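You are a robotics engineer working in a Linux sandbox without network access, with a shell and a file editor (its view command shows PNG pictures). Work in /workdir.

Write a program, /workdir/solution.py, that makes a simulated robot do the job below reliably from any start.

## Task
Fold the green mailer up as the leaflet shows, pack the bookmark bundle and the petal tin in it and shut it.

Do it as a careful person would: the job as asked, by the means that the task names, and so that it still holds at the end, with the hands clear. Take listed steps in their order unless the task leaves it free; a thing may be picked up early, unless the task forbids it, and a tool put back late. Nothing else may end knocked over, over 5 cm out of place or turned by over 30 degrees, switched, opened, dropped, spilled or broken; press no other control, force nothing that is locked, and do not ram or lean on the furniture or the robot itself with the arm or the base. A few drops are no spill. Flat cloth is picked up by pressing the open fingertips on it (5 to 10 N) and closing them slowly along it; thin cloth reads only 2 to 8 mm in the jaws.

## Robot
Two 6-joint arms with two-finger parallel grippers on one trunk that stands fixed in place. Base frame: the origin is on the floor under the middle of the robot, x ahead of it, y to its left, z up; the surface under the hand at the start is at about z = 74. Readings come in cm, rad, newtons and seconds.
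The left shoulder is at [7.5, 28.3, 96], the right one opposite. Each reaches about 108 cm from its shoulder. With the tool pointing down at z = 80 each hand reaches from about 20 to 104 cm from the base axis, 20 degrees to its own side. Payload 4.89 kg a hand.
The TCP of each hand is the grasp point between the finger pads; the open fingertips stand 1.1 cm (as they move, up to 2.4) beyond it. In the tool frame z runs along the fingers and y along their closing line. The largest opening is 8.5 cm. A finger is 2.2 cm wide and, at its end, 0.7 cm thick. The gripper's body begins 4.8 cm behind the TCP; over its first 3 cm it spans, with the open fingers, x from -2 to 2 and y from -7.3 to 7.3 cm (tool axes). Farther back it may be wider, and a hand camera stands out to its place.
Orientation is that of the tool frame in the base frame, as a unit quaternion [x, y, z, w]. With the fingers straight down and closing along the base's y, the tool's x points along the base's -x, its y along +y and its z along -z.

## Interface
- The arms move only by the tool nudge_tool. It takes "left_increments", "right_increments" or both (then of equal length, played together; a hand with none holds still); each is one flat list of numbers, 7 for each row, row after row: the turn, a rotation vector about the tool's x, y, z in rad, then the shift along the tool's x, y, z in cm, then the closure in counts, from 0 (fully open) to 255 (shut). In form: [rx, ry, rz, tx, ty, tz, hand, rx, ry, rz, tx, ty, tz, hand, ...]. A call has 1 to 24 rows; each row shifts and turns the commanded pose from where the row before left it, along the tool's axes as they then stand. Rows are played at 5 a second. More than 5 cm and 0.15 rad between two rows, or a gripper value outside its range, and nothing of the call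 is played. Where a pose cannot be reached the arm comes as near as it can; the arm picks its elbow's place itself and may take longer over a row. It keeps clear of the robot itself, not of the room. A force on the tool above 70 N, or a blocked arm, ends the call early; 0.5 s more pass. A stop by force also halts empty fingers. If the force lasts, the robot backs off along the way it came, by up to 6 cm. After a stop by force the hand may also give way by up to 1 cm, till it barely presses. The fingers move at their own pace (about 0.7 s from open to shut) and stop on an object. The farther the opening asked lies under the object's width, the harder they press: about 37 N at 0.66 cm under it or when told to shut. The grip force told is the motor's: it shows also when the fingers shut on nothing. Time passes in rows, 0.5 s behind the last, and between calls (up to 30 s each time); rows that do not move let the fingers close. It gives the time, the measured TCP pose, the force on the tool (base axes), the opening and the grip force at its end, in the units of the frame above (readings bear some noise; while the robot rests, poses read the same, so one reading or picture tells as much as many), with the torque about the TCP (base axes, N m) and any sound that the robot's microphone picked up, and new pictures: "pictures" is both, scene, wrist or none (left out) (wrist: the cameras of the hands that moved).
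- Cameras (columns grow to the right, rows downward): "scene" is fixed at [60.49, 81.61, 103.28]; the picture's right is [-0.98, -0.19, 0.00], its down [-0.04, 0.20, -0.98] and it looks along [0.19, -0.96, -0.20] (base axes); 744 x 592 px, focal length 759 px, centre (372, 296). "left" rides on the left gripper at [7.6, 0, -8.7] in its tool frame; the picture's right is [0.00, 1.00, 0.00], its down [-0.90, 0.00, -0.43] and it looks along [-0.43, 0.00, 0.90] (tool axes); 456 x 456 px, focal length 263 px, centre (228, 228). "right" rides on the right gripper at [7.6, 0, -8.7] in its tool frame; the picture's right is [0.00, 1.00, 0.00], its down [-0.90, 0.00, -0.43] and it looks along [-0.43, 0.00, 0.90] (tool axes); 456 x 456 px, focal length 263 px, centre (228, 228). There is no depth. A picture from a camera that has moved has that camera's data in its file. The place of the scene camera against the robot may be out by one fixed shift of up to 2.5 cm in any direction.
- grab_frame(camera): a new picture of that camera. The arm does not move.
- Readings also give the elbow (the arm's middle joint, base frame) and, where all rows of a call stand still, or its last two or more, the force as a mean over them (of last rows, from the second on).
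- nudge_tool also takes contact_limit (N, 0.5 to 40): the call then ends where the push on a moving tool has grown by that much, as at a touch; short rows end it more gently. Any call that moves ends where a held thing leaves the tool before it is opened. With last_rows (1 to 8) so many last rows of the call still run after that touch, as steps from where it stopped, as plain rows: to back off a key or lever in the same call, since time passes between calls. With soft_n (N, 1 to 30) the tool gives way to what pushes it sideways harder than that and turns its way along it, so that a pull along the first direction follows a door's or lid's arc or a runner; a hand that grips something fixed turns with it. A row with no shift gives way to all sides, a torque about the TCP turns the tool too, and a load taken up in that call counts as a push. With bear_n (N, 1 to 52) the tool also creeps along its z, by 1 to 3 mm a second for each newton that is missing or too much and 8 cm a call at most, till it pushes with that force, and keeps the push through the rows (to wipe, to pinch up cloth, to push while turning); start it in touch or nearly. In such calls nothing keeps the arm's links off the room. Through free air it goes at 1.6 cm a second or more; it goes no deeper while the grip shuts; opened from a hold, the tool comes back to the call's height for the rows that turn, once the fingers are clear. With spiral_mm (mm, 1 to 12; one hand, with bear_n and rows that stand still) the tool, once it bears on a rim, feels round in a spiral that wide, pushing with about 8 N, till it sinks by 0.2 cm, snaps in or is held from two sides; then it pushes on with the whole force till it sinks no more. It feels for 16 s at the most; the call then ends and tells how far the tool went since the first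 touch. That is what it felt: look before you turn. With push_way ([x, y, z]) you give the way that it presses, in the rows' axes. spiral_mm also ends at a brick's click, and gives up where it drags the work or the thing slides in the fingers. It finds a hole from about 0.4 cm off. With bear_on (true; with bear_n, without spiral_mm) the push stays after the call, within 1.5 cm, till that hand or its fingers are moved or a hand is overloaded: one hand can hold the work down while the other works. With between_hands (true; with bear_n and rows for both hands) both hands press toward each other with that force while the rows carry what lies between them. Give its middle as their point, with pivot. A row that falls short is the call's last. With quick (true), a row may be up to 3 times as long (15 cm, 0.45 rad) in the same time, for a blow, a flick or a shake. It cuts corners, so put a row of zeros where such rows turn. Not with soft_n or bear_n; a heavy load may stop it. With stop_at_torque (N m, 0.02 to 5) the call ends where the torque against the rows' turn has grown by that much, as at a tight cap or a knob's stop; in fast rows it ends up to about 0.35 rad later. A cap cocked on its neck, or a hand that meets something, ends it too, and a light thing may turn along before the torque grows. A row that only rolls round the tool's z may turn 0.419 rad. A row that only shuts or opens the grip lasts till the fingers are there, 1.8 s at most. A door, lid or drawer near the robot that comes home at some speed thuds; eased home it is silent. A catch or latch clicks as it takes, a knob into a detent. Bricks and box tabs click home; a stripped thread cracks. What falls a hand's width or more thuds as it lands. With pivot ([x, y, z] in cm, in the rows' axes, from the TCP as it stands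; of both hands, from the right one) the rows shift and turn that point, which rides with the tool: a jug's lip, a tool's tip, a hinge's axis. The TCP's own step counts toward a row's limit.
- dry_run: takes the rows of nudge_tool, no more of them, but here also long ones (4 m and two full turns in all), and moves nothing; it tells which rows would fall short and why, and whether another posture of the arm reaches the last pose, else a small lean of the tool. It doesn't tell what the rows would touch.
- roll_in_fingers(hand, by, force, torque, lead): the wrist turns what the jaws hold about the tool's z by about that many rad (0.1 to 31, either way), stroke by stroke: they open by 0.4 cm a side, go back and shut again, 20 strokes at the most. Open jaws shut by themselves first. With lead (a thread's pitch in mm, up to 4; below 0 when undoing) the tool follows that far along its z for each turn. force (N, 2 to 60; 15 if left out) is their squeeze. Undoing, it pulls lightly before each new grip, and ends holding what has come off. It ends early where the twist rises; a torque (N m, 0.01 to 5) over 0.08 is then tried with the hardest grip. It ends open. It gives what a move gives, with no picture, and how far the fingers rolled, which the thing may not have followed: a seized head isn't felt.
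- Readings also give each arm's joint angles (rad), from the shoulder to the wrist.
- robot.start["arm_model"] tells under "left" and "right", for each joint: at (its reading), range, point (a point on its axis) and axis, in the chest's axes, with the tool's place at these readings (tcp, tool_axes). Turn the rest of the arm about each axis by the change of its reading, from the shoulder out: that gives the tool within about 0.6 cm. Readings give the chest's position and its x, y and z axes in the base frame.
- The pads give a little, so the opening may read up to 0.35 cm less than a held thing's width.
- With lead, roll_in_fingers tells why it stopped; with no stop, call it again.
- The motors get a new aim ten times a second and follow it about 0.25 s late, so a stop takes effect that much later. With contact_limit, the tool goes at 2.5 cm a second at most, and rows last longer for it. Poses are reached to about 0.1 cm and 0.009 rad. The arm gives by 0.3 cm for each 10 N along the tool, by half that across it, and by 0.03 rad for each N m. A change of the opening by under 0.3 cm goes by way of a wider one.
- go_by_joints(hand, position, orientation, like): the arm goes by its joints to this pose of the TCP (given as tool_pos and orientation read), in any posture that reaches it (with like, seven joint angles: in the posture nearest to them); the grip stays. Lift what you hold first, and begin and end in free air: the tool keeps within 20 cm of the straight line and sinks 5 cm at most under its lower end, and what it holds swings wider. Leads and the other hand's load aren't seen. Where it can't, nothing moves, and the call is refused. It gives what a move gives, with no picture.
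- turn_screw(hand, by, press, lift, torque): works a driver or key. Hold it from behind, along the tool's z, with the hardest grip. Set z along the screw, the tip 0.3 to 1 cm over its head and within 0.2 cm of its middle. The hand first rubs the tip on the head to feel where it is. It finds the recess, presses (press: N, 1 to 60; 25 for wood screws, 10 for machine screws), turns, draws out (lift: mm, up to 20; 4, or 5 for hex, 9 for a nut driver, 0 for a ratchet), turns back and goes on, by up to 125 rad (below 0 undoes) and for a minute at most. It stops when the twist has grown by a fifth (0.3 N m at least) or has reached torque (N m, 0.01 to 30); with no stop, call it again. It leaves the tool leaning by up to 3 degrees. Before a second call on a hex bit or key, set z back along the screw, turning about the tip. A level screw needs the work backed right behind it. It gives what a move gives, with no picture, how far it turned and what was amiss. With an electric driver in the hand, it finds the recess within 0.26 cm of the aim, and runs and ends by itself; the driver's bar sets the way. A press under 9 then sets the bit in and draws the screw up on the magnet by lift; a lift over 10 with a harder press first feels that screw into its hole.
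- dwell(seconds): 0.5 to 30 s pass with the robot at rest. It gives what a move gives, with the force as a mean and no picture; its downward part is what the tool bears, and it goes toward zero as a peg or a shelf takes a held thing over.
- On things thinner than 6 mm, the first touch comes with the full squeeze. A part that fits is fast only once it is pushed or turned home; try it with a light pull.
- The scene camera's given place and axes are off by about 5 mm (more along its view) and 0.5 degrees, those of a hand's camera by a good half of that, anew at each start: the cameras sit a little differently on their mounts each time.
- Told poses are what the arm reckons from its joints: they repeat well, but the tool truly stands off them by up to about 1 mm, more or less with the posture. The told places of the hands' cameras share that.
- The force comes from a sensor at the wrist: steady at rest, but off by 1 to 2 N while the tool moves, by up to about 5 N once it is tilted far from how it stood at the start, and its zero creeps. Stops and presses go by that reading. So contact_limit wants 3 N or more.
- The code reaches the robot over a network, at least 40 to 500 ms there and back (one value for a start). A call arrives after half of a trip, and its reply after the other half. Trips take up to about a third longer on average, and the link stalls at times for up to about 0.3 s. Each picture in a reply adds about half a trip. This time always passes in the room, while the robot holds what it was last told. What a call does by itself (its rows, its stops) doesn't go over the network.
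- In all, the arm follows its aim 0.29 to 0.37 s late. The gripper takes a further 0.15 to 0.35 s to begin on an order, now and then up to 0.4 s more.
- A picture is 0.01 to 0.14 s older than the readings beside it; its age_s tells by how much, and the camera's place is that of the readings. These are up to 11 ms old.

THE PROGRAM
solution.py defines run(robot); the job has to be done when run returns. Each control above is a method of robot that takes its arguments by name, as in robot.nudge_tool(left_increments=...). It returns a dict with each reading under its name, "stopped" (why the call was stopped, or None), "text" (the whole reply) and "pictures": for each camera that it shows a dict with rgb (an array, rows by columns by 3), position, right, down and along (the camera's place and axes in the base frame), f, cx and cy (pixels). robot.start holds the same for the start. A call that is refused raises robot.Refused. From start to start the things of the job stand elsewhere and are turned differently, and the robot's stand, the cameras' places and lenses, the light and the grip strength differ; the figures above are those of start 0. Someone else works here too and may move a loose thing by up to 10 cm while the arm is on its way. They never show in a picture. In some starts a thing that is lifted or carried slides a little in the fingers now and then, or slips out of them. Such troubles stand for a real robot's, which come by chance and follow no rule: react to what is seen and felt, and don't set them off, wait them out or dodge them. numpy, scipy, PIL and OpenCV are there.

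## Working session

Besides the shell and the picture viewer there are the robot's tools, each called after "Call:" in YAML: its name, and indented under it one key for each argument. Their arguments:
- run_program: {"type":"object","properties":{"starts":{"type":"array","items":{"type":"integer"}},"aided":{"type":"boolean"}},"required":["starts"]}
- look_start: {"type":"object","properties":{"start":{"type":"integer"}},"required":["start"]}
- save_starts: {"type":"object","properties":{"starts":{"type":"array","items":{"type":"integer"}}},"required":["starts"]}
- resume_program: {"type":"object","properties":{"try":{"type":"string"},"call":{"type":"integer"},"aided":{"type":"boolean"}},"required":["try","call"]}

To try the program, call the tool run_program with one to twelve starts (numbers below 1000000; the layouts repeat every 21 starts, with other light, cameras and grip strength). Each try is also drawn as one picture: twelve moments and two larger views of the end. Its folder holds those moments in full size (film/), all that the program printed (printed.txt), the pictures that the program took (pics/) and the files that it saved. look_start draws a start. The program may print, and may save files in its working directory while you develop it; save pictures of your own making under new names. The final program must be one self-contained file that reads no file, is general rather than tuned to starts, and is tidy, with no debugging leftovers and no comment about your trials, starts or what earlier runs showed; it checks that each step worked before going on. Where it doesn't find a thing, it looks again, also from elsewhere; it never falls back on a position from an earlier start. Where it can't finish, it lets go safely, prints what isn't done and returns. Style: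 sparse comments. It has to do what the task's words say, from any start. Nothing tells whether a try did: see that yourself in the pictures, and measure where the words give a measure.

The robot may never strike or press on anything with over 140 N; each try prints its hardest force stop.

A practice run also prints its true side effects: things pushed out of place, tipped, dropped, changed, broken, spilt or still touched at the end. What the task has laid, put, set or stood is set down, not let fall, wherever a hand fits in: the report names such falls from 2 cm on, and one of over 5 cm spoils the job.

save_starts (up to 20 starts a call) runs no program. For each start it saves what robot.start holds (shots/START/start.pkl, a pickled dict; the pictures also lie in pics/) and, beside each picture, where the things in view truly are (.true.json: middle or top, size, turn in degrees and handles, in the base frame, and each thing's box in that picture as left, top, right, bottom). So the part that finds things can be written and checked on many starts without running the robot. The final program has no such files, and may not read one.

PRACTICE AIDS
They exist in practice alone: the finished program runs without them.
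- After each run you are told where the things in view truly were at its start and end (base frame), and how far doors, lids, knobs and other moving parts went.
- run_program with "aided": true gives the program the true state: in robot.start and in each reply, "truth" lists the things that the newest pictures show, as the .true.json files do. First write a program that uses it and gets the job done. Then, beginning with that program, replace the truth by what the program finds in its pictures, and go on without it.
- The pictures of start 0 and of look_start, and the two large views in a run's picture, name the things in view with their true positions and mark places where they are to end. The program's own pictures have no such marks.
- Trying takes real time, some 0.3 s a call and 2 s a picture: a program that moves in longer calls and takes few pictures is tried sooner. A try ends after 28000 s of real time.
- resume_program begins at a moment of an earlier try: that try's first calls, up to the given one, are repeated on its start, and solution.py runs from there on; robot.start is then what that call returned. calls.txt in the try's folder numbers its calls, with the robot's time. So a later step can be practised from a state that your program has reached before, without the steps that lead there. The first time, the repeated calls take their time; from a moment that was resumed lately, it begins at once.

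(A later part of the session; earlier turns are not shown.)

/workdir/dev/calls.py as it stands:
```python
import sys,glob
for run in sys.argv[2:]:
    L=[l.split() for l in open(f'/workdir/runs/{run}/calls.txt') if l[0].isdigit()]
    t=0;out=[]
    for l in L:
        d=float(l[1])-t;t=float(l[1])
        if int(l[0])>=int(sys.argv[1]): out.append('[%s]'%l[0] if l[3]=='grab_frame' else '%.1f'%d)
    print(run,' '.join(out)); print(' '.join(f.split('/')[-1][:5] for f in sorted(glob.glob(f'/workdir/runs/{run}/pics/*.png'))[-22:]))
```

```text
truly, at the start (base frame, cm): green mailer middle [68.3, -41.4, 74.1], turned -98.0 degrees; bookmark bundle middle [95.6, -26.6, 74.8], turned 56.0 degrees; green mailer inside top [68.7, -41.4, 74.3], turned -98.0 degrees; petal tin middle [41.5, -60.0, 74.9], turned -129.0 degrees; green mailer right front ear middle [58.4, -51.6, 74.1], turned to -0.0 degrees (shut 90.0, open 0.0); green mailer left inner wall middle [70.8, -22.9, 74.1], turned to 0.0 degrees (shut 90.0, open 0.0); green mailer left wall top middle [70.4, -26.0, 74.1], turned to 0.0 degrees (shut 90.0, open 0.0); green mailer right inner wall middle [65.7, -59.9, 74.1], turned to 0.0 degrees (shut 90.0, open 0.0); green mailer right wall top middle [66.1, -56.7, 74.1], turned to 0.0 degrees (shut 90.0, open 0.0); green mailer left front ear middle [61.5, -28.9, 74.1], turned to -0.0 degrees (shut 90.0, open 0.0); green mailer right outer wall middle [66.6, -53.5, 74.1], turned to -0.0 degrees (shut 90.0, open 0.0); green mailer left outer wall middle [69.9, -29.3, 74.1], turned to -0.0 degrees (shut 90.0, open 0.0); green mailer front wall middle [59.8, -40.2, 74.1], turned to 0.0 degrees (shut 90.0, open 0.0); green mailer left back ear middle [78.2, -31.2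, 74.1], turned to 0.0 degrees (shut 90.0, open 0.0); green mailer right back ear middle [75.0, -53.9, 74.1], turned to 0.0 degrees (shut 90.0, open 0.0); green mailer back wall middle [76.8, -42.6, 74.1], turned to -0.0 degrees (shut 90.0, open 0.0)
truly, at the end (base frame, cm): green mailer middle [68.1, -29.8, 74.1], turned -80.0 degrees; green mailer lid middle [68.7, -29.7, 79.9], turned to 94.5 degrees (shut 90.0, open 0.0); green mailer left wall top middle [66.5, -21.0, 80.0], turned to 88.0 degrees (shut 90.0, open 0.0); green mailer tuck flap middle [63.1, -30.8, 77.3], turned to 84.2 degrees (shut 90.0, open 0.0); green mailer right wall top middle [69.7, -38.7, 80.0], turned to 88.7 degrees (shut 90.0, open 0.0); green mailer front wall middle [62.4, -30.9, 77.0], turned to 85.7 degrees (shut 90.0, open 0.0); green mailer left lid wing middle [67.1, -21.6, 77.8], turned to 88.9 degrees (shut 90.0, open 0.0); green mailer right lid wing middle [70.1, -37.8, 77.8], turned to 89.5 degrees (shut 90.0, open 0.0); green mailer left front ear middle [63.2, -21.6, 77.1], turned to 89.4 degrees (shut 90.0, open 0.0); green mailer left inner wall middle [66.6, -21.3, 77.1], turned to 91.3 degrees (shut 90.0, open 0.0); green mailer right front ear middle [66.4, -39.3, 77.1], turned to 89.4 degrees (shut 90.0, open 0.0); green mailer right inner wall middle [69.7, -38.3, 77.1], turned to 90.6 degrees (shut 90.0, open 0.0); green mailer back wall middle [73.9, -28.8, 77.1], turned to 86.1 degrees (shut 90.0, open 0.0); green mailer left outer wall middle [66.5, -20.6, 77.1], turned to 89.5 degrees (shut 90.0, open 0.0); green mailer right outer wall middle [69.8, -39.0, 77.1], turned to 89.5 degrees (shut 90.0, open 0.0); green mailer left back ear middle [69.8, -20.4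, 77.1], turned to 89.5 degrees (shut 90.0, open 0.0)
truly, parts that move: green mailer right front ear turns from 90 (shut) to 0 (open) degrees: -0 at the start, -1.6 to 164.5 on the way, 89.4 at the end; green mailer left inner wall turns from 90 (shut) to 0 (open) degrees: 0 at the start, 0 to 109.8 on the way, 91.3 at the end; green mailer left wall top turns from 90 (shut) to 0 (open) degrees: 0 at the start, 0 to 94.2 on the way, 88 at the end; green mailer right inner wall turns from 90 (shut) to 0 (open) degrees: 0 at the start, 0 to 107.5 on the way, 90.6 at the end; green mailer right wall top turns from 90 (shut) to 0 (open) degrees: 0 at the start, 0 to 92.9 on the way, 88.7 at the end; green mailer left front ear turns from 90 (shut) to 0 (open) degrees: -0 at the start, -1.6 to 166.2 on the way, 89.4 at the end; green mailer right outer wall turns from 90 (shut) to 0 (open) degrees: -0 at the start, -0 to 90.3 on the way, 89.5 at the end; green mailer left outer wall turns from 90 (shut) to 0 (open) degrees: -0 at the start, -0 to 90.5 on the way, 89.5 at the end

start 260: the program ran to its end; ended at 1117 s after 373 calls; force stops 1, the hardest at 70 N; side effects: none; picture: runs/074_start260/film.png
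truly, at the start (base frame, cm): green mailer middle [73.6, -9.5, 74.1], turned -124.0 degrees; bookmark bundle middle [81.2, 25.7, 74.8], turned -36.0 degrees; green mailer inside top [73.9, -9.7, 74.3], turned -124.0 degrees; petal tin middle [67.9, -37.8, 74.9], turned 56.0 degrees; green mailer right inner wall middle [63.2, -25.1, 74.1], turned to 0.0 degrees (shut 90.0, open 0.0); green mailer right wall top middle [65.0, -22.4, 74.1], turned to 0.0 degrees (shut 90.0, open 0.0); green mailer right outer wall middle [66.8, -19.7, 74.1], turned to -0.0 degrees (shut 90.0, open 0.0); green mailer right front ear middle [60.2, -14.4, 74.1], turned to -0.0 degrees (shut 90.0, open 0.0); green mailer right back ear middle [74.2, -23.7, 74.1], turned to 0.0 degrees (shut 90.0, open 0.0); green mailer front wall middle [66.5, -4.8, 74.1], turned to 0.0 degrees (shut 90.0, open 0.0); green mailer right lid wing middle [82.1, -27.5, 74.1], turned to 0.0 degrees (shut 90.0, open 0.0); green mailer left front ear middle [72.9, 4.7, 74.1], turned to -0.0 degrees (shut 90.0, open 0.0); green mailer back wall middle [80.7, -14.2, 74.1], turned to -0.0 degrees (shut 90.0, open 0.0); green mailer lid middle [87.7, -18.9, 74.1], turned to -0.0 degrees (shut 90.0, open 0.0); green mailer left outer wall middle [80.3, 0.7, 74.1], turned to -0.0 degrees (shut 90.0, open 0.0); green mailer left wall top middle [82.1, 3.4, 74.1], turned to 0.0 degrees (shut 90.0, open 0.0)
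truly, at the end (base frame, cm): green mailer middle [65.9, -1.3, 79.2], turned -69.0 degrees; bookmark bundle middle [88.1, 33.6, 74.8], turned -35.0 degrees; green mailer inside top [66.2, -1.2, 78.9], turned -69.0 degrees; petal tin middle [67.9, -37.8, 74.9], turned 56.0 degrees; green mailer front wall middle [65.0, -1.6, 86.6], turned to 60.7 degrees (shut 90.0, open 0.0); green mailer right front ear middle [70.2, -9.8, 85.2], turned to 80.3 degrees (shut 90.0, open 0.0); green mailer left front ear middle [63.4, 8.2, 85.2], turned to 71.6 degrees (shut 90.0, open 0.0); green mailer left inner wall middle [62.4, 16.3, 80.7], turned to 19.5 degrees (shut 90.0, open 0.0); green mailer right outer wall middle [70.5, -12.6, 79.3], turned to 6.8 degrees (shut 90.0, open 0.0); green mailer right inner wall middle [74.6, -15.3, 80.8], turned to 77.6 degrees (shut 90.0, open 0.0); green mailer right wall top middle [71.9, -15.5, 79.5], turned to -1.2 degrees (shut 90.0, open 0.0)
truly, parts that move: green mailer right inner wall turns from 90 (shut) to 0 (open) degrees: 0 at the start, 0 to 154.2 on the way, 77.6 at the end; green mailer right wall top turns from 90 (shut) to 0 (open) degrees: 0 at the start, -18.5 to 64.8 on the way, -1.2 at the end; green mailer right outer wall turns from 90 (shut) to 0 (open) degrees: -0 at the start, -1.3 to 90.6 on the way, 6.8 at the end; green mailer right front ear turns from 90 (shut) to 0 (open) degrees: -0 at the start, -2.7 to 161.5 on the way, 80.3 at the end; green mailer right back ear turns from 90 (shut) to 0 (open) degrees: 0 at the start, -2.3 to 163.3 on the way, 82 at the end; green mailer front wall turns from 90 (shut) to 0 (open) degrees: 0 at the start, 0 to 135.8 on the way, 60.7 at the end; green mailer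 right lid wing turns from 90 (shut) to 0 (open) degrees: 0 at the start, 0 to 0 on the way, 0 at the end; green mailer left front ear turns from 90 (shut) to 0 (open) degrees: -0 at the start, -2.7 to 165.1 on the way, 71.6 at the end
Gave up: the mailer can't be made out. Not done: roll the side walls over the ears; pack the bookmark bundle; pack the petal tin; fold the lid's wings and tuck flap; shut the lid.

start 264: the program ran to its end; ended at 690 s after 258 calls; force stops 0; side effects: none; picture: runs/074_start264/film.png
truly, at the start (base frame, cm): green mailer middle [84.5, -5.1, 74.1], turned 123.0 degrees; bookmark bundle middle [81.2, 28.7, 74.8], turned -153.0 degrees; green mailer inside top [84.1, -5.3, 74.3], turned 123.0 degrees; petal tin middle [79.5, -47.3, 74.9], turned -95.0 degrees; green mailer right inner wall middle [74.2, 10.5, 74.1], turned to 0.0 degrees (shut 90.0, open 0.0); green mailer right wall top middle [75.9, 7.9, 74.1], turned to 0.0 degrees (shut 90.0, open 0.0); green mailer right outer wall middle [77.7, 5.2, 74.1], turned to -0.0 degrees (shut 90.0, open 0.0); green mailer right front ear middle [85.1, 9.2, 74.1], turned to -0.0 degrees (shut 90.0, open 0.0); green mailer right back ear middle [71.1, -0.1, 74.1], turned to 0.0 degrees (shut 90.0, open 0.0); green mailer tuck flap middle [63.6, -18.8, 74.1], turned to -0.0 degrees (shut 90.0, open 0.0); green mailer right lid wing middle [64.5, -5.8, 74.1], turned to 0.0 degrees (shut 90.0, open 0.0); green mailer left lid wing middle [75.9, -23.1, 74.1], turned to 0.0 degrees (shut 90.0, open 0.0); green mailer lid middle [70.3, -14.4, 74.1], turned to -0.0 degrees (shut 90.0, open 0.0); green mailer front wall middle [91.6, -0.4, 74.1], turned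 to 0.0 degrees (shut 90.0, open 0.0); green mailer back wall middle [77.3, -9.8, 74.1], turned to -0.0 degrees (shut 90.0, open 0.0); green mailer left back ear middle [83.8, -19.3, 74.1], turned to 0.0 degrees (shut 90.0, open 0.0)
truly, at the end (base frame, cm): green mailer middle [74.6, 6.5, 74.1], turned -90.0 degrees; green mailer lid middle [75.2, 6.5, 80.0], turned to 93.8 degrees (shut 90.0, open 0.0); green mailer tuck flap middle [69.5, 6.6, 77.5], turned to 84.7 degrees (shut 90.0, open 0.0); green mailer left wall top middle [74.7, 15.5, 79.9], turned to 92.4 degrees (shut 90.0, open 0.0); green mailer right wall top middle [74.5, -2.5, 79.9], turned to 90.6 degrees (shut 90.0, open 0.0); green mailer front wall middle [68.8, 6.6, 77.0], turned to 86.6 degrees (shut 90.0, open 0.0); green mailer left lid wing middle [75.1, 14.7, 77.9], turned to 88.9 degrees (shut 90.0, open 0.0); green mailer right lid wing middle [75.0, -1.7, 77.9], turned to 88.8 degrees (shut 90.0, open 0.0); green mailer left front ear middle [71.3, 15.5, 77.1], turned to 89.5 degrees (shut 90.0, open 0.0); green mailer right front ear middle [71.2, -2.5, 77.1], turned to 89.5 degrees (shut 90.0, open 0.0); green mailer left inner wall middle [74.6, 15.1, 77.1], turned to 86.8 degrees (shut 90.0, open 0.0); green mailer right inner wall middle [74.5, -2.1, 77.1], turned to 88.7 degrees (shut 90.0, open 0.0); green mailer back wall middle [80.5, 6.5, 77.1], turned to 85.6 degrees (shut 90.0, open 0.0); green mailer left outer wall middle [74.7, 15.9, 77.1], turned to 89.5 degrees (shut 90.0, open 0.0); green mailer right outer wall middle [74.5, -2.8, 77.1], turned to 89.5 degrees (shut 90.0, open 0.0)
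truly, parts that move: green mailer right inner wall turns from 90 (shut) to 0 (open) degrees: 0 at the start, 0 to 109.7 on the way, 88.7 at the end; green mailer right wall top turns from 90 (shut) to 0 (open) degrees: 0 at the start, -0.1 to 98 on the way, 90.6 at the end; green mailer right outer wall turns from 90 (shut) to 0 (open) degrees: -0 at the start, -0 to 90.4 on the way, 89.5 at the end; green mailer right front ear turns from 90 (shut) to 0 (open) degrees: -0 at the start, -2.5 to 160.1 on the way, 89.5 at the end; green mailer right back ear turns from 90 (shut) to 0 (open) degrees: 0 at the start, -1.8 to 162.9 on the way, 89.4 at the end; green mailer tuck flap turns from 90 (shut) to 0 (open) degrees: -0 at the start, -0 to 109.1 on the way, 84.7 at the end; green mailer right lid wing turns from 90 (shut) to 0 (open) degrees: 0 at the start, 0 to 169.9 on the way, 88.8 at the end; green mailer left lid wing turns from 90 (shut) to 0 (open) degrees: 0 at the start, 0 to 170.9 on the way, 88.9 at the end

start 268: the program ran to its end; ended at 734 s after 275 calls; force stops 0; side effects: none; picture: runs/074_start268/film.png
truly, at the start (base frame, cm): green mailer middle [79.9, -8.3, 74.1], turned 151.0 degrees; bookmark bundle middle [90.5, 26.9, 74.8], turned 2.0 degrees; green mailer inside top [79.7, -8.6, 74.3], turned 151.0 degrees; petal tin middle [102.5, -30.6, 74.9], turned 178.0 degrees; green mailer right inner wall middle [63.6, 0.7, 74.1], turned to -0.0 degrees (shut 90.0, open 0.0); green mailer right wall top middle [66.3, -0.8, 74.1], turned to -0.0 degrees (shut 90.0, open 0.0); green mailer right front ear middle [73.9, 4.6, 74.1], turned to -0.0 degrees (shut 90.0, open 0.0); green mailer right outer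 wall middle [69.2, -2.4, 74.1], turned to -0.0 degrees (shut 90.0, open 0.0); green mailer right back ear middle [65.8, -10.1, 74.1], turned to 0.0 degrees (shut 90.0, open 0.0); green mailer front wall middle [84.0, -0.8, 74.1], turned to 0.0 degrees (shut 90.0, open 0.0)
truly, at the end (base frame, cm): green mailer middle [73.6, 6.9, 74.1], turned -89.0 degrees; green mailer lid middle [74.1, 6.9, 80.0], turned to 93.6 degrees (shut 90.0, open 0.0); green mailer right wall top middle [73.8, -2.1, 80.0], turned to 81.9 degrees (shut 90.0, open 0.0); green mailer tuck flap middle [68.4, 6.8, 77.5], turned to 84.9 degrees (shut 90.0, open 0.0); green mailer left wall top middle [73.4, 15.9, 80.0], turned to 86.9 degrees (shut 90.0, open 0.0); green mailer front wall middle [67.7, 6.8, 77.0], turned to 85.8 degrees (shut 90.0, open 0.0); green mailer right lid wing middle [74.2, -1.4, 77.8], turned to 88.9 degrees (shut 90.0, open 0.0); green mailer left lid wing middle [73.9, 15.1, 77.8], turned to 90.2 degrees (shut 90.0, open 0.0); green mailer right front ear middle [70.4, -2.2, 77.1], turned to 89.5 degrees (shut 90.0, open 0.0); green mailer right inner wall middle [73.8, -1.8, 77.2], turned to 97.3 degrees (shut 90.0, open 0.0); green mailer left front ear middle [70.0, 15.8, 77.1], turned to 89.5 degrees (shut 90.0, open 0.0); green mailer left inner wall middle [73.4, 15.5, 77.1], turned to 92.4 degrees (shut 90.0, open 0.0); green mailer back wall middle [79.4, 7.0, 77.1], turned to 86.0 degrees (shut 90.0, open 0.0); green mailer right outer wall middle [73.8, -2.5, 77.1], turned to 89.5 degrees (shut 90.0, open 0.0); green mailer left outer wall middle [73.4, 16.2, 77.1], turned to 89.5 degrees (shut 90.0, open 0.0)
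truly, parts that move: green mailer right inner wall turns from 90 (shut) to 0 (open) degrees: -0 at the start, -0 to 109.5 on the way, 97.3 at the end; green mailer right wall top turns from 90 (shut) to 0 (open) degrees: -0 at the start, -0 to 88 on the way, 81.9 at the end; green mailer right front ear turns from 90 (shut) to 0 (open) degrees: -0 at the start, -4.6 to 162.1 on the way, 89.5 at the end; green mailer right outer wall turns from 90 (shut) to 0 (open) degrees: -0 at the start, -0 to 90.4 on the way, 89.5 at the end; green mailer right back ear turns from 90 (shut) to 0 (open) degrees: 0 at the start, -2.4 to 163.8 on the way, 89.5 at the end; green mailer front wall turns from 90 (shut) to 0 (open) degrees: 0 at the start, 0 to 137 on the way, 85.8 at the end; green mailer lid turns from 90 (shut) to 0 (open) degrees: -0 at the start, -5.8 to 93.6 on the way, 93.6 at the end; green mailer back wall turns from 90 (shut) to 0 (open) degrees: -0 at the start, -0.1 to 136.1 on the way, 86 at the end

start 262: the program ran to its end; ended at 646 s after 237 calls; force stops 0; side effects: none; picture: runs/074_start262/film.png
truly, at the start (base frame, cm): green mailer middle [77.6, 1.0, 74.1], turned -43.0 degrees; bookmark bundle middle [81.8, 32.6, 74.8], turned 116.0 degrees; green mailer inside top [77.9, 1.3, 74.3], turned -43.0 degrees; petal tin middle [91.2, -36.3, 74.9], turned 38.0 degrees; green mailer left inner wall middle [64.0, 13.8, 74.1], turned to 0.0 degrees (shut 90.0, open 0.0); green mailer left wall top middle [66.3, 11.6, 74.1], turned to 0.0 degrees (shut 90.0, open 0.0); green mailer left outer wall middle [68.7, 9.4, 74.1], turned to -0.0 degrees (shut 90.0, open 0.0); green mailer right front ear middle [80.2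, -13.0, 74.1], turned to -0.0 degrees (shut 90.0, open 0.0); green mailer left back ear middle [75.0, 15.0, 74.1], turned to 0.0 degrees (shut 90.0, open 0.0); green mailer front wall middle [71.8, -5.2, 74.1], turned to 0.0 degrees (shut 90.0, open 0.0); green mailer left front ear middle [63.5, 2.7, 74.1], turned to -0.0 degrees (shut 90.0, open 0.0); green mailer left lid wing middle [81.8, 20.5, 74.1], turned to 0.0 degrees (shut 90.0, open 0.0); green mailer right outer wall middle [86.5, -7.4, 74.1], turned to -0.0 degrees (shut 90.0, open 0.0); green mailer right wall top middle [88.9, -9.7, 74.1], turned to 0.0 degrees (shut 90.0, open 0.0); green mailer right inner wall middle [91.2, -11.8, 74.1], turned to 0.0 degrees (shut 90.0, open 0.0); green mailer back wall middle [83.5, 7.2, 74.1], turned to -0.0 degrees (shut 90.0, open 0.0)
truly, at the end (base frame, cm): green mailer middle [72.5, 7.1, 74.1], turned -89.0 degrees; green mailer lid middle [72.9, 7.1, 79.9], turned to 92.9 degrees (shut 90.0, open 0.0); green mailer tuck flap middle [67.3, 7.0, 77.3], turned to 86.0 degrees (shut 90.0, open 0.0); green mailer left wall top middle [72.3, 16.1, 79.9], turned to 92.6 degrees (shut 90.0, open 0.0); green mailer right wall top middle [72.6, -1.9, 79.9], turned to 90.8 degrees (shut 90.0, open 0.0); green mailer front wall middle [66.7, 7.0, 77.0], turned to 86.3 degrees (shut 90.0, open 0.0); green mailer left lid wing middle [72.7, 15.3, 77.8], turned to 90.2 degrees (shut 90.0, open 0.0); green mailer right lid wing middle [72.9, -1.1, 77.8], turned to 89.1 degrees (shut 90.0, open 0.0); green mailer left front ear middle [69.0, 16.1, 77.1], turned to 89.5 degrees (shut 90.0, open 0.0); green mailer right front ear middle [69.3, -2.0, 77.1], turned to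 89.5 degrees (shut 90.0, open 0.0); green mailer left inner wall middle [72.3, 15.7, 77.1], turned to 86.7 degrees (shut 90.0, open 0.0); green mailer right inner wall middle [72.6, -1.5, 77.1], turned to 88.5 degrees (shut 90.0, open 0.0); green mailer back wall middle [78.3, 7.2, 77.1], turned to 87.6 degrees (shut 90.0, open 0.0); green mailer left outer wall middle [72.3, 16.5, 77.1], turned to 89.5 degrees (shut 90.0, open 0.0); green mailer right outer wall middle [72.6, -2.2, 77.1], turned to 89.5 degrees (shut 90.0, open 0.0)
truly, parts that move: green mailer left inner wall turns from 90 (shut) to 0 (open) degrees: 0 at the start, 0 to 110.2 on the way, 86.7 at the end; green mailer left wall top turns from 90 (shut) to 0 (open) degrees: 0 at the start, 0 to 96 on the way, 92.6 at the end; green mailer left outer wall turns from 90 (shut) to 0 (open) degrees: -0 at the start, -0 to 90.4 on the way, 89.5 at the end; green mailer right front ear turns from 90 (shut) to 0 (open) degrees: -0 at the start, -2.4 to 165.5 on the way, 89.5 at the end; green mailer left back ear turns from 90 (shut) to 0 (open) degrees: 0 at the start, -2.5 to 161.8 on the way, 89.5 at the end; green mailer front wall turns from 90 (shut) to 0 (open) degrees: 0 at the start, 0 to 135.7 on the way, 86.3 at the end; green mailer left front ear turns from 90 (shut) to 0 (open) degrees: -0 at the start, -2.4 to 164.1 on the way, 89.5 at the end; green mailer left lid wing turns from 90 (shut) to 0 (open) degrees: 0 at the start, 0 to 172 on the way, 90.2 at the end

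start 265: the program ran to its end; ended at 630 s after 238 calls; force stops 0; side effects: none; picture: runs/074_start265/film.png
truly, at the start (base frame, cm): green mailer middle [76.0, -11.6, 74.1], turned -50.0 degrees; bookmark bundle middle [73.3, 18.9, 74.8], turned 1.0 degrees; green mailer inside top [76.3, -11.4, 74.3], turned -50.0 degrees; petal tin middle [72.4, -46.0, 74.9], turned -90.0 degrees; green mailer right front ear middle [76.9, -25.8, 74.1], turned to -0.0 degrees (shut 90.0, open 0.0); green mailer left inner wall middle [64.1, 2.7, 74.1], turned to 0.0 degrees (shut 90.0, open 0.0); green mailer front wall middle [69.5, -17.1, 74.1], turned to 0.0 degrees (shut 90.0, open 0.0); green mailer left wall top middle [66.1, 0.3, 74.1], turned to 0.0 degrees (shut 90.0, open 0.0); green mailer left outer wall middle [68.2, -2.2, 74.1], turned to -0.0 degrees (shut 90.0, open 0.0); green mailer right outer wall middle [83.8, -21.0, 74.1], turned to -0.0 degrees (shut 90.0, open 0.0); green mailer right wall top middle [85.9, -23.5, 74.1], turned to 0.0 degrees (shut 90.0, open 0.0); green mailer left back ear middle [75.1, 2.6, 74.1], turned to 0.0 degrees (shut 90.0, open 0.0); green mailer left front ear middle [62.2, -8.2, 74.1], turned to -0.0 degrees (shut 90.0, open 0.0); green mailer right inner wall middle [87.9, -26.0, 74.1], turned to 0.0 degrees (shut 90.0, open 0.0); green mailer left lid wing middle [82.5, 7.2, 74.1], turned to 0.0 degrees (shut 90.0, open 0.0)
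truly, at the end (base frame, cm): green mailer middle [69.0, 7.1, 74.1], turned -88.0 degrees; green mailer lid middle [69.4, 7.1, 80.0], turned to 91.7 degrees (shut 90.0, open 0.0); green mailer tuck flap middle [63.7, 6.9, 77.5], turned to 86.8 degrees (shut 90.0, open 0.0); green mailer right wall top middle [69.3, -1.9, 79.9], turned to 90.6 degrees (shut 90.0, open 0.0); green mailer left wall top middle [68.7, 16.1, 79.9], turned to 92.1 degrees (shut 90.0, open 0.0); green mailer front wall middle [63.1, 6.9, 77.0], turned to 84.6 degrees (shut 90.0, open 0.0); green mailer right lid wing middle [69.5, -1.1, 77.9], turned to 89.0 degrees (shut 90.0, open 0.0); green mailer left lid wing middle [69.0, 15.3, 77.9], turned to 89.7 degrees (shut 90.0, open 0.0); green mailer right front ear middle [65.9, -2.0, 77.1], turned to 89.4 degrees (shut 90.0, open 0.0); green mailer left front ear middle [65.2, 16.0, 77.1], turned to 89.4 degrees (shut 90.0, open 0.0); green mailer right inner wall middle [69.3, -1.5, 77.1], turned to 88.7 degrees (shut 90.0, open 0.0); green mailer back wall middle [74.7, 7.3, 77.1], turned to 87.9 degrees (shut 90.0, open 0.0); green mailer left inner wall middle [68.7, 15.8, 77.1], turned to 87.2 degrees (shut 90.0, open 0.0); green mailer right outer wall middle [69.3, -2.2, 77.1], turned to 89.5 degrees (shut 90.0, open 0.0); green mailer left outer wall middle [68.7, 16.5, 77.1], turned to 89.5 degrees (shut 90.0, open 0.0)
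truly, parts that move: green mailer right front ear turns from 90 (shut) to 0 (open) degrees: -0 at the start, -1.4 to 165 on the way, 89.4 at the end; green mailer left inner wall turns from 90 (shut) to 0 (open) degrees: 0 at the start, 0 to 108.8 on the way, 87.2 at the end; green mailer front wall turns from 90 (shut) to 0 (open) degrees: 0 at the start, 0 to 135 on the way, 84.6 at the end; green mailer left wall top turns from 90 (shut) to 0 (open) degrees: 0 at the start, 0 to 98.1 on the way, 92.1 at the end; green mailer left outer wall turns from 90 (shut) to 0 (open) degrees: -0 at the start, -0 to 90.3 on the way, 89.5 at the end; green mailer right outer wall turns from 90 (shut) to 0 (open) degrees: -0 at the start, -0 to 90.4 on the way, 89.5 at the end; green mailer right wall top turns from 90 (shut) to 0 (open) degrees: 0 at the start, 0 to 98.1 on the way, 90.6 at the end; green mailer left back ear turns from 90 (shut) to 0 (open) degrees: 0 at the start, -3.6 to 162.1 on the way, 89.5 at the end

start 267: the program ran to its end; ended at 768 s after 245 calls; force stops 0; side effects: none; picture: runs/074_start267/film.png
truly, at the start (base frame, cm): green mailer middle [75.3, -9.8, 74.1], turned -105.0 degrees; bookmark bundle middle [91.4, 16.8, 74.8], turned -65.0 degrees; green mailer inside top [75.7, -9.9, 74.3], turned -105.0 degrees; petal tin middle [89.2, -32.2, 74.9], turned 55.0 degrees; green mailer right inner wall middle [70.4, -27.8, 74.1], turned to 0.0 degrees (shut 90.0, open 0.0); green mailer right wall top middle [71.3, -24.7, 74.1], turned to 0.0 degrees (shut 90.0, open 0.0); green mailer right front ear middle [64.2, -18.6, 74.1], turned to -0.0 degrees (shut 90.0, open 0.0); green mailer right outer wall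 middle [72.1, -21.6, 74.1], turned to -0.0 degrees (shut 90.0, open 0.0); green mailer right back ear middle [80.4, -23.1, 74.1], turned to 0.0 degrees (shut 90.0, open 0.0); green mailer left front ear middle [70.3, 3.5, 74.1], turned to -0.0 degrees (shut 90.0, open 0.0); green mailer front wall middle [67.1, -7.5, 74.1], turned to 0.0 degrees (shut 90.0, open 0.0); green mailer left inner wall middle [80.3, 8.2, 74.1], turned to 0.0 degrees (shut 90.0, open 0.0); green mailer left wall top middle [79.4, 5.2, 74.1], turned to 0.0 degrees (shut 90.0, open 0.0); green mailer left outer wall middle [78.6, 2.0, 74.1], turned to -0.0 degrees (shut 90.0, open 0.0); green mailer right lid wing middle [89.0, -24.2, 74.1], turned to 0.0 degrees (shut 90.0, open 0.0); green mailer back wall middle [83.6, -12.0, 74.1], turned to -0.0 degrees (shut 90.0, open 0.0)
truly, at the end (base frame, cm): green mailer middle [68.4, 6.8, 74.1], turned -89.0 degrees; green mailer lid middle [69.1, 6.8, 80.0], turned to 95.4 degrees (shut 90.0, open 0.0); green mailer tuck flap middle [63.3, 6.7, 77.5], turned to 82.7 degrees (shut 90.0, open 0.0); green mailer right wall top middle [68.6, -2.2, 80.0], turned to 83.4 degrees (shut 90.0, open 0.0); green mailer left wall top middle [68.2, 15.8, 80.0], turned to 86.9 degrees (shut 90.0, open 0.0); green mailer front wall middle [62.5, 6.6, 77.0], turned to 85.3 degrees (shut 90.0, open 0.0); green mailer right lid wing middle [69.2, -1.4, 77.8], turned to 91.3 degrees (shut 90.0, open 0.0); green mailer left lid wing middle [68.9, 15.0, 77.8], turned to 91.2 degrees (shut 90.0, open 0.0); green mailer right front ear middle [65.2, -2.3, 77.1], turned to 89.4 degrees (shut 90.0, open 0.0); green mailer left front ear middle [64.8, 15.7, 77.1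], turned to 89.4 degrees (shut 90.0, open 0.0); green mailer right inner wall middle [68.6, -1.9, 77.2], turned to 95.8 degrees (shut 90.0, open 0.0); green mailer left inner wall middle [68.2, 15.4, 77.1], turned to 92.4 degrees (shut 90.0, open 0.0); green mailer back wall middle [74.3, 6.9, 77.1], turned to 84.1 degrees (shut 90.0, open 0.0); green mailer right outer wall middle [68.6, -2.6, 77.1], turned to 89.5 degrees (shut 90.0, open 0.0); green mailer left outer wall middle [68.2, 16.1, 77.1], turned to 89.5 degrees (shut 90.0, open 0.0); green mailer left back ear middle [71.6, 15.9, 77.2], turned to 89.4 degrees (shut 90.0, open 0.0)
truly, parts that move: green mailer right inner wall turns from 90 (shut) to 0 (open) degrees: 0 at the start, 0 to 109.5 on the way, 95.8 at the end; green mailer right wall top turns from 90 (shut) to 0 (open) degrees: 0 at the start, 0 to 88.5 on the way, 83.4 at the end; green mailer right front ear turns from 90 (shut) to 0 (open) degrees: -0 at the start, -2.1 to 162.3 on the way, 89.4 at the end; green mailer right outer wall turns from 90 (shut) to 0 (open) degrees: -0 at the start, -0 to 90.5 on the way, 89.5 at the end; green mailer right back ear turns from 90 (shut) to 0 (open) degrees: 0 at the start, -2.4 to 163.1 on the way, 89.4 at the end; green mailer left front ear turns from 90 (shut) to 0 (open) degrees: -0 at the start, -2.1 to 165.9 on the way, 89.4 at the end; green mailer front wall turns from 90 (shut) to 0 (open) degrees: 0 at the start, 0 to 135.5 on the way, 85.3 at the end; green mailer left inner wall turns from 90 (shut) to 0 (open) degrees: 0 at the start, 0 to 109.3 on the way, 92.4 at the end

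start 272: the program ran to its end; ended at 805 s after 266 calls; force stops 0; side effects: none; picture: runs/074_start272/film.png
truly, at the start (base frame, cm): green mailer middle [77.3, -6.6, 74.1], turned -49.0 degrees; bookmark bundle middle [82.7, 24.0, 74.8], turned 104.0 degrees; green mailer inside top [77.6, -6.3, 74.3], turned -49.0 degrees; petal tin middle [68.8, -42.7, 74.9], turned 23.0 degrees; green mailer left inner wall middle [64.9, 7.5, 74.1], turned to 0.0 degrees (shut 90.0, open 0.0); green mailer left wall top middle [67.0, 5.1, 74.1], turned to 0.0 degrees (shut 90.0, open 0.0); green mailer left outer wall middle [69.2, 2.6, 74.1], turned to -0.0 degrees (shut 90.0, open 0.0); green mailer front wall middle [70.8, -12.2, 74.1], turned to 0.0 degrees (shut 90.0, open 0.0); green mailer left back ear middle [76.0, 7.6, 74.1], turned to 0.0 degrees (shut 90.0, open 0.0); green mailer right front ear middle [78.5, -20.8, 74.1], turned to -0.0 degrees (shut 90.0, open 0.0); green mailer left front ear middle [63.4, -3.5, 74.1], turned to -0.0 degrees (shut 90.0, open 0.0); green mailer left lid wing middle [83.3, 12.4, 74.1], turned to 0.0 degrees (shut 90.0, open 0.0); green mailer right outer wall middle [85.3, -15.8, 74.1], turned to -0.0 degrees (shut 90.0, open 0.0); green mailer right wall top middle [87.5, -18.2, 74.1], turned to 0.0 degrees (shut 90.0, open 0.0); green mailer right inner wall middle [89.6, -20.6, 74.1], turned to 0.0 degrees (shut 90.0, open 0.0); green mailer back wall middle [83.7, -0.9, 74.1], turned to -0.0 degrees (shut 90.0, open 0.0)
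truly, at the end (base frame, cm): green mailer middle [69.1, 6.4, 74.1], turned -89.0 degrees; green mailer lid middle [69.6, 6.4, 79.9], turned to 93.4 degrees (shut 90.0, open 0.0); green mailer right wall top middle [69.3, -2.6, 79.9], turned to 90.8 degrees (shut 90.0, open 0.0); green mailer tuck flap middle [63.9, 6.3, 77.4], turned to 85.3 degrees (shut 90.0, open 0.0); green mailer left wall top middle [69.0, 15.5, 79.9], turned to 91.8 degrees (shut 90.0, open 0.0); green mailer front wall middle [63.3, 6.3, 77.0], turned to 86.5 degrees (shut 90.0, open 0.0); green mailer right lid wing middle [69.7, -1.7, 77.8], turned to 90.6 degrees (shut 90.0, open 0.0); green mailer left lid wing middle [69.4, 14.6, 77.8], turned to 91.6 degrees (shut 90.0, open 0.0); green mailer right front ear middle [65.9, -2.6, 77.1], turned to 89.5 degrees (shut 90.0, open 0.0); green mailer left front ear middle [65.6, 15.4, 77.1], turned to 89.5 degrees (shut 90.0, open 0.0); green mailer right inner wall middle [69.3, -2.2, 77.1], turned to 88.5 degrees (shut 90.0, open 0.0); green mailer left inner wall middle [69.0, 15.1, 77.1], turned to 87.5 degrees (shut 90.0, open 0.0); green mailer back wall middle [74.9, 6.5, 77.1], turned to 86.7 degrees (shut 90.0, open 0.0); green mailer right outer wall middle [69.3, -2.9, 77.1], turned to 89.5 degrees (shut 90.0, open 0.0); green mailer left outer wall middle [68.9, 15.8, 77.1], turned to 89.5 degrees (shut 90.0, open 0.0)
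truly, parts that move: green mailer left inner wall turns from 90 (shut) to 0 (open) degrees: 0 at the start, 0 to 109.5 on the way, 87.5 at the end; green mailer left wall top turns from 90 (shut) to 0 (open) degrees: 0 at the start, 0 to 98 on the way, 91.8 at the end; green mailer left outer wall turns from 90 (shut) to 0 (open) degrees: -0 at the start, -0 to 90.4 on the way, 89.5 at the end; green mailer front wall turns from 90 (shut) to 0 (open) degrees: 0 at the start, 0 to 136.3 on the way, 86.5 at the end; green mailer left back ear turns from 90 (shut) to 0 (open) degrees: 0 at the start, -3.1 to 161.7 on the way, 89.5 at the end; green mailer right front ear turns from 90 (shut) to 0 (open) degrees: -0 at the start, -3.4 to 162.7 on the way, 89.5 at the end; green mailer left front ear turns from 90 (shut) to 0 (open) degrees: -0 at the start, -3.4 to 167.3 on the way, 89.5 at the end; green mailer left lid wing turns from 90 (shut) to 0 (open) degrees: 0 at the start, 0 to 172 on the way, 91.6 at the end
```

```bash
cd /workdir; python3 dev/calls.py 95 074_start260 | head -1 | cut -c1-1500; ls runs/074_start260/pics/*.png | xargs -n1 basename | sed 's/.png//' | xargs; cat tmp/rp3.py
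```

```text
074_start260 2.9 [96] [97] 5.0 4.2 3.5 1.4 5.2 5.4 3.4 4.7 5.4 3.2 3.2 2.8 [110] [111] 4.9 4.2 3.5 5.8 2.8 3.4 1.8 1.4 1.4 2.7 4.2 2.3 2.0 1.1 3.2 5.8 3.2 3.5 2.0 3.0 2.7 [133] 5.2 2.2 1.4 1.5 3.8 5.8 1.8 2.0 2.3 2.2 2.1 4.6 1.9 1.4 2.1 2.1 4.6 6.3 2.1 2.2 2.0 1.7 1.6 2.0 2.7 2.9 [160] 7.1 5.6 2.0 1.3 2.2 2.0 4.6 6.4 2.3 2.2 2.1 4.5 1.8 2.5 2.2 2.1 1.7 1.6 1.9 2.8 2.7 [182] 6.8 5.1 1.9 2.5 2.1 2.1 5.6 2.0 2.1 2.2 2.1 4.6 2.0 1.8 2.2 2.1 1.7 1.6 2.0 2.7 2.8 [204] 6.7 3.0 [207] [208] 10.6 4.0 3.4 5.7 2.8 3.5 1.8 3.7 4.1 2.4 2.4 1.2 3.2 5.8 3.2 6.9 3.3 3.0 [227] [228] 6.0 4.1 3.1 5.9 2.7 3.5 1.7 3.0 4.3 2.4 2.1 1.3 3.1 5.8 3.2 6.9 2.4 3.2 [247] [248] 7.2 4.0 3.5 5.8 2.7 3.4 1.7 3.7 4.3 2.3 2.3 1.1 3.2 5.7 3.2 6.9 3.5 3.2 [267] [268] 7.0 3.9 4.5 5.8 2.8 3.3 1.8 2.8 4.4 2.4 2.2 1.1 3.2 5.8 3.1 3.4 1.9 2.8 3.0 [288] 6.5 4.9 2.6 1.2 1.4 2.2 2.0 5.9 1.9 2.0 1.3 2.3 2.0 5.3 1.2 2.0 2.0 2.1 2.1 1.7 1.6 2.1 2.8 2.7 [313] 7.6 5.7 2.0 1.8 2.1 1.4 4.4 1.3 1.9 1.4 2.2 2.0 5.3 2.3 2.2 1.6 2.1 2.2 2.1 1.7 1.6 1.9 2.9 2.7 [338] 8.5 5.0 2.0 2.6 2.2 2.0 4.6 2.4 1.6 1.5 4.6 1.5 1.6 1.5 1.8 1.5 2.0 2.7 1.8 2.4 [359] 8.3 [361] 7.4 4.3 2.9 [365] [366] 17.8 [368] [369] 17.5 [371] [372] 17.4
000_left 000_right 000_scene 002_right 003_left 007_left 019_left 022_right 023_left 032_right 034_left 038_right 040_right 043_right 047_left 049_left 052_left 067_right 068_left 079_right 080_left 095_right 097_left 107_right 108_left 125_right 126_left 141_right 142_left 168_right 198_right 222_right 246_right 249_right 250_left 271_right 272_left 293_right 294_left 315_right 316_left 337_right 363_right 390_right 412_right 414_right 418_right 419_left 421_right 422_left 425_right 426_left
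exec(open('/workdir/tmp/rp.py').read().split("box=find_blank")[0])
j=object.__new__(Job); j.mounts=mounts; j.fast={}; j.brace_slack=0.0
j.bundle = Thing("bookmark bundle", 13.0, 4.5, 1.7, 3.9); j.tin = Thing("petal tin", 5.2, 5.2, 1.9, 0.0)
vs=V(2,3); b=find_blank(vs); j.edge=find_table_edge(vs,b); j.extent=[find_table_end(vs,j.edge,b,s) for s in (LEFT,RIGHT)]; j.share_out_work()
print(j.edge.o,j.edge.yaw,j.extent,j.near,j.far,j.bracing)
box=find_blank(V(34,35)); show('blank',box)
box=fit(box,V(39,41,44,48,50,53),dict(x=2,y=2,yaw=5),list(mounts.values())); show('cal',box); print(mounts)
fast={}
def look(ns,exp):
    global box
    box=box.folded(exp); box=measure(box,V(*ns),exp,fast); show(str(ns),box)
look((68,69),{'front':72})
overhang = azimuth(shoulder(j.far) - j.bench().o) + 23 * j.far
box=box.moved_to(j.work_place(WORK_DEPTH - 0.5, overhang - 90))
look((80,81),{'front':70})
look((97,98),{"back": 64, "front": 58})
box=box.moved_to(j.bench())
look((109,110),{'front':55})
look((127,128),{("back ear", -1): 85, ("front ear", -1): 85, "front": 73, "back": 58})
look((144,145),{("back ear", 1): 85, ("front ear", 1): 85, "front": 73, "back": 58})
look((169,),{"front": 86, "back": 87, ("back ear", -1): 90, ("front ear", -1): 90})
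look((194,195),latched(1)|{("front ear", -1): 85, ("back ear", -1): 85})
fast|=latched(1); box=box.folded(fast)
look((220,221),latched(-1))
fast|=latched(-1); box=box.folded(fast)
look((234,235),{})
look((248,249),{})
j.box=box; j.fast=fast
src=open('/workdir/dev/p/dev.py').read(); exec(src[src.index('def enc'):src.index('def dec')])
json.dump(dict(n=207,step=9,state=enc(j.__dict__)),open(run+'/ck_9.json','w'))
look((270,271),{("wing", 1): 87, ("wing", -1): 88, "tuck": 41, "lid": 0})
```

View /workdir/runs/074_start260/film.png

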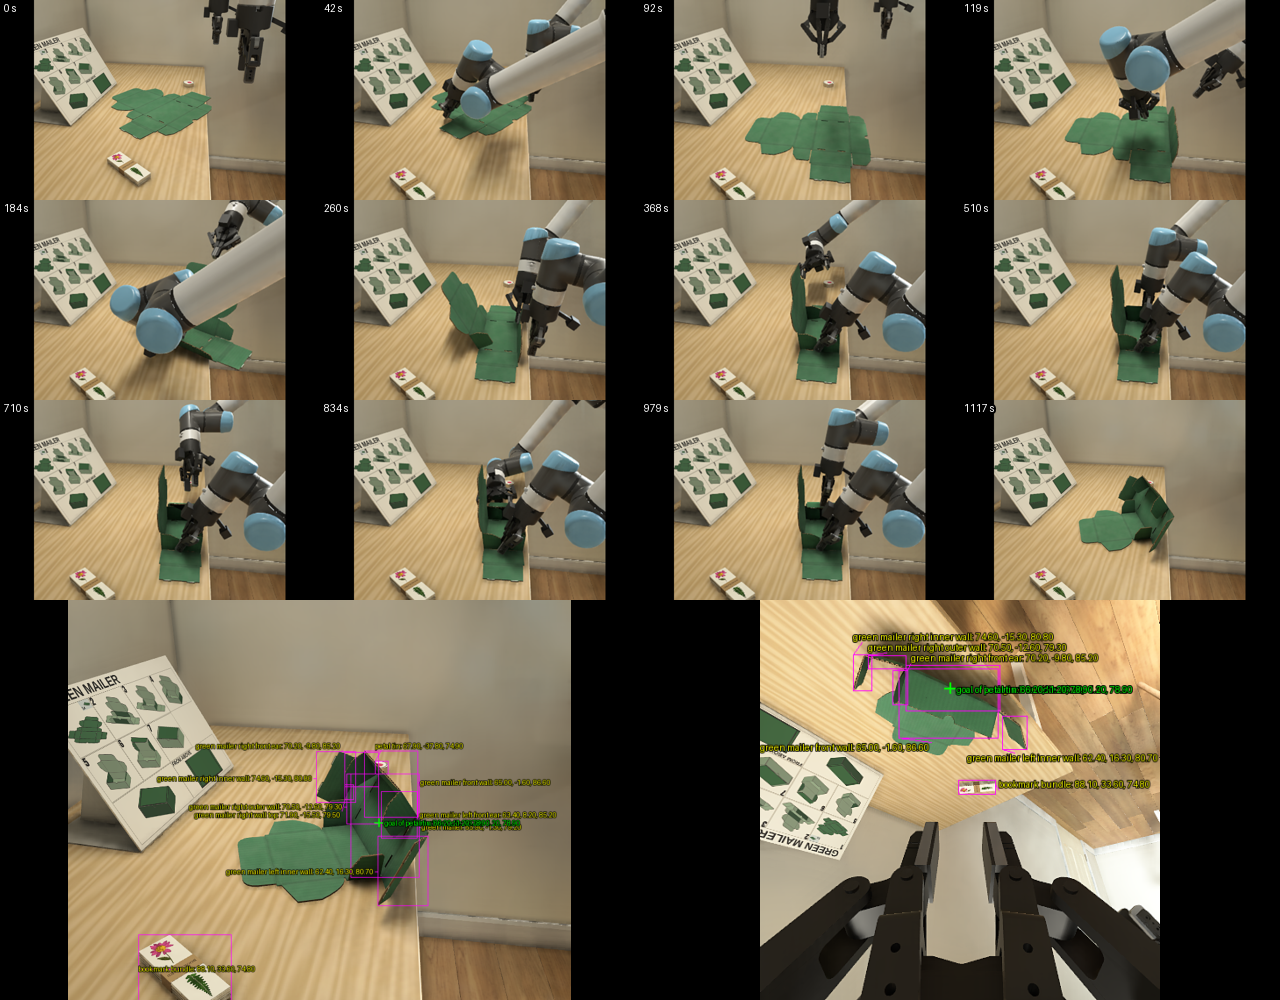

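```bash
cd /workdir; P=runs/074_start260/pics; python3 - <<'E'
import cv2, numpy as np
P='/workdir/runs/074_start260/pics/'
ims=[]
for n in ('168_right','198_right','222_right','246_right','249_right','337_right'):
    m=cv2.imread(P+n+'.png')[20:270,70:390]; m=cv2.resize(m,None,fx=1.5,fy=1.5,interpolation=cv2.INTER_CUBIC); cv2.putText(m,n,(5,20),0,.7,(0,255,255),2); ims.append(m)
cv2.imwrite('/workdir/tmp/a.png',np.vstack([np.hstack(ims[:3]),np.hstack(ims[3:])]))
E
head -c 900 tmp/rp.py
```

```text
import sys, json, glob; sys.path.insert(0,'/workdir')
exec("".join(open(f"/workdir/dev/p/{p}.py").read() for p in "core model find moves job".split()))
from PIL import Image
np.set_printoptions(precision=2, suppress=True, linewidth=220)
def pic(f):
    d=json.load(open(f[:-4]+'.json')); d['rgb']=np.array(Image.open(f).convert('RGB')); return d
run=sys.argv[1]
mounts={1:np.zeros(6),-1:np.zeros(6)}
def V(*ns):
    out=[]
    for n in ns:
        f=glob.glob(f'{run}/pics/{n:03d}_*.png')[0]
        out.append(View(pic(f),mounts[1 if 'right' in f else -1]))
    return out
def ab(n): return n[0].upper() if isinstance(n, str) else ('R' if n[1] > 0 else 'L') + ''.join(w[0] for w in n[0].split())
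def show(t,b): print(t,'%.2f %.2f %.1f'%(*b.o[:2],b.yaw),' '.join('%s=%.1f'%(ab(k),a) for k,a in b.folds.items() if abs(a)>0.5 and a!=89.7))
box=find_blank(V(34,35)); show('blank',box)
box=fit(box,V(39,4
```

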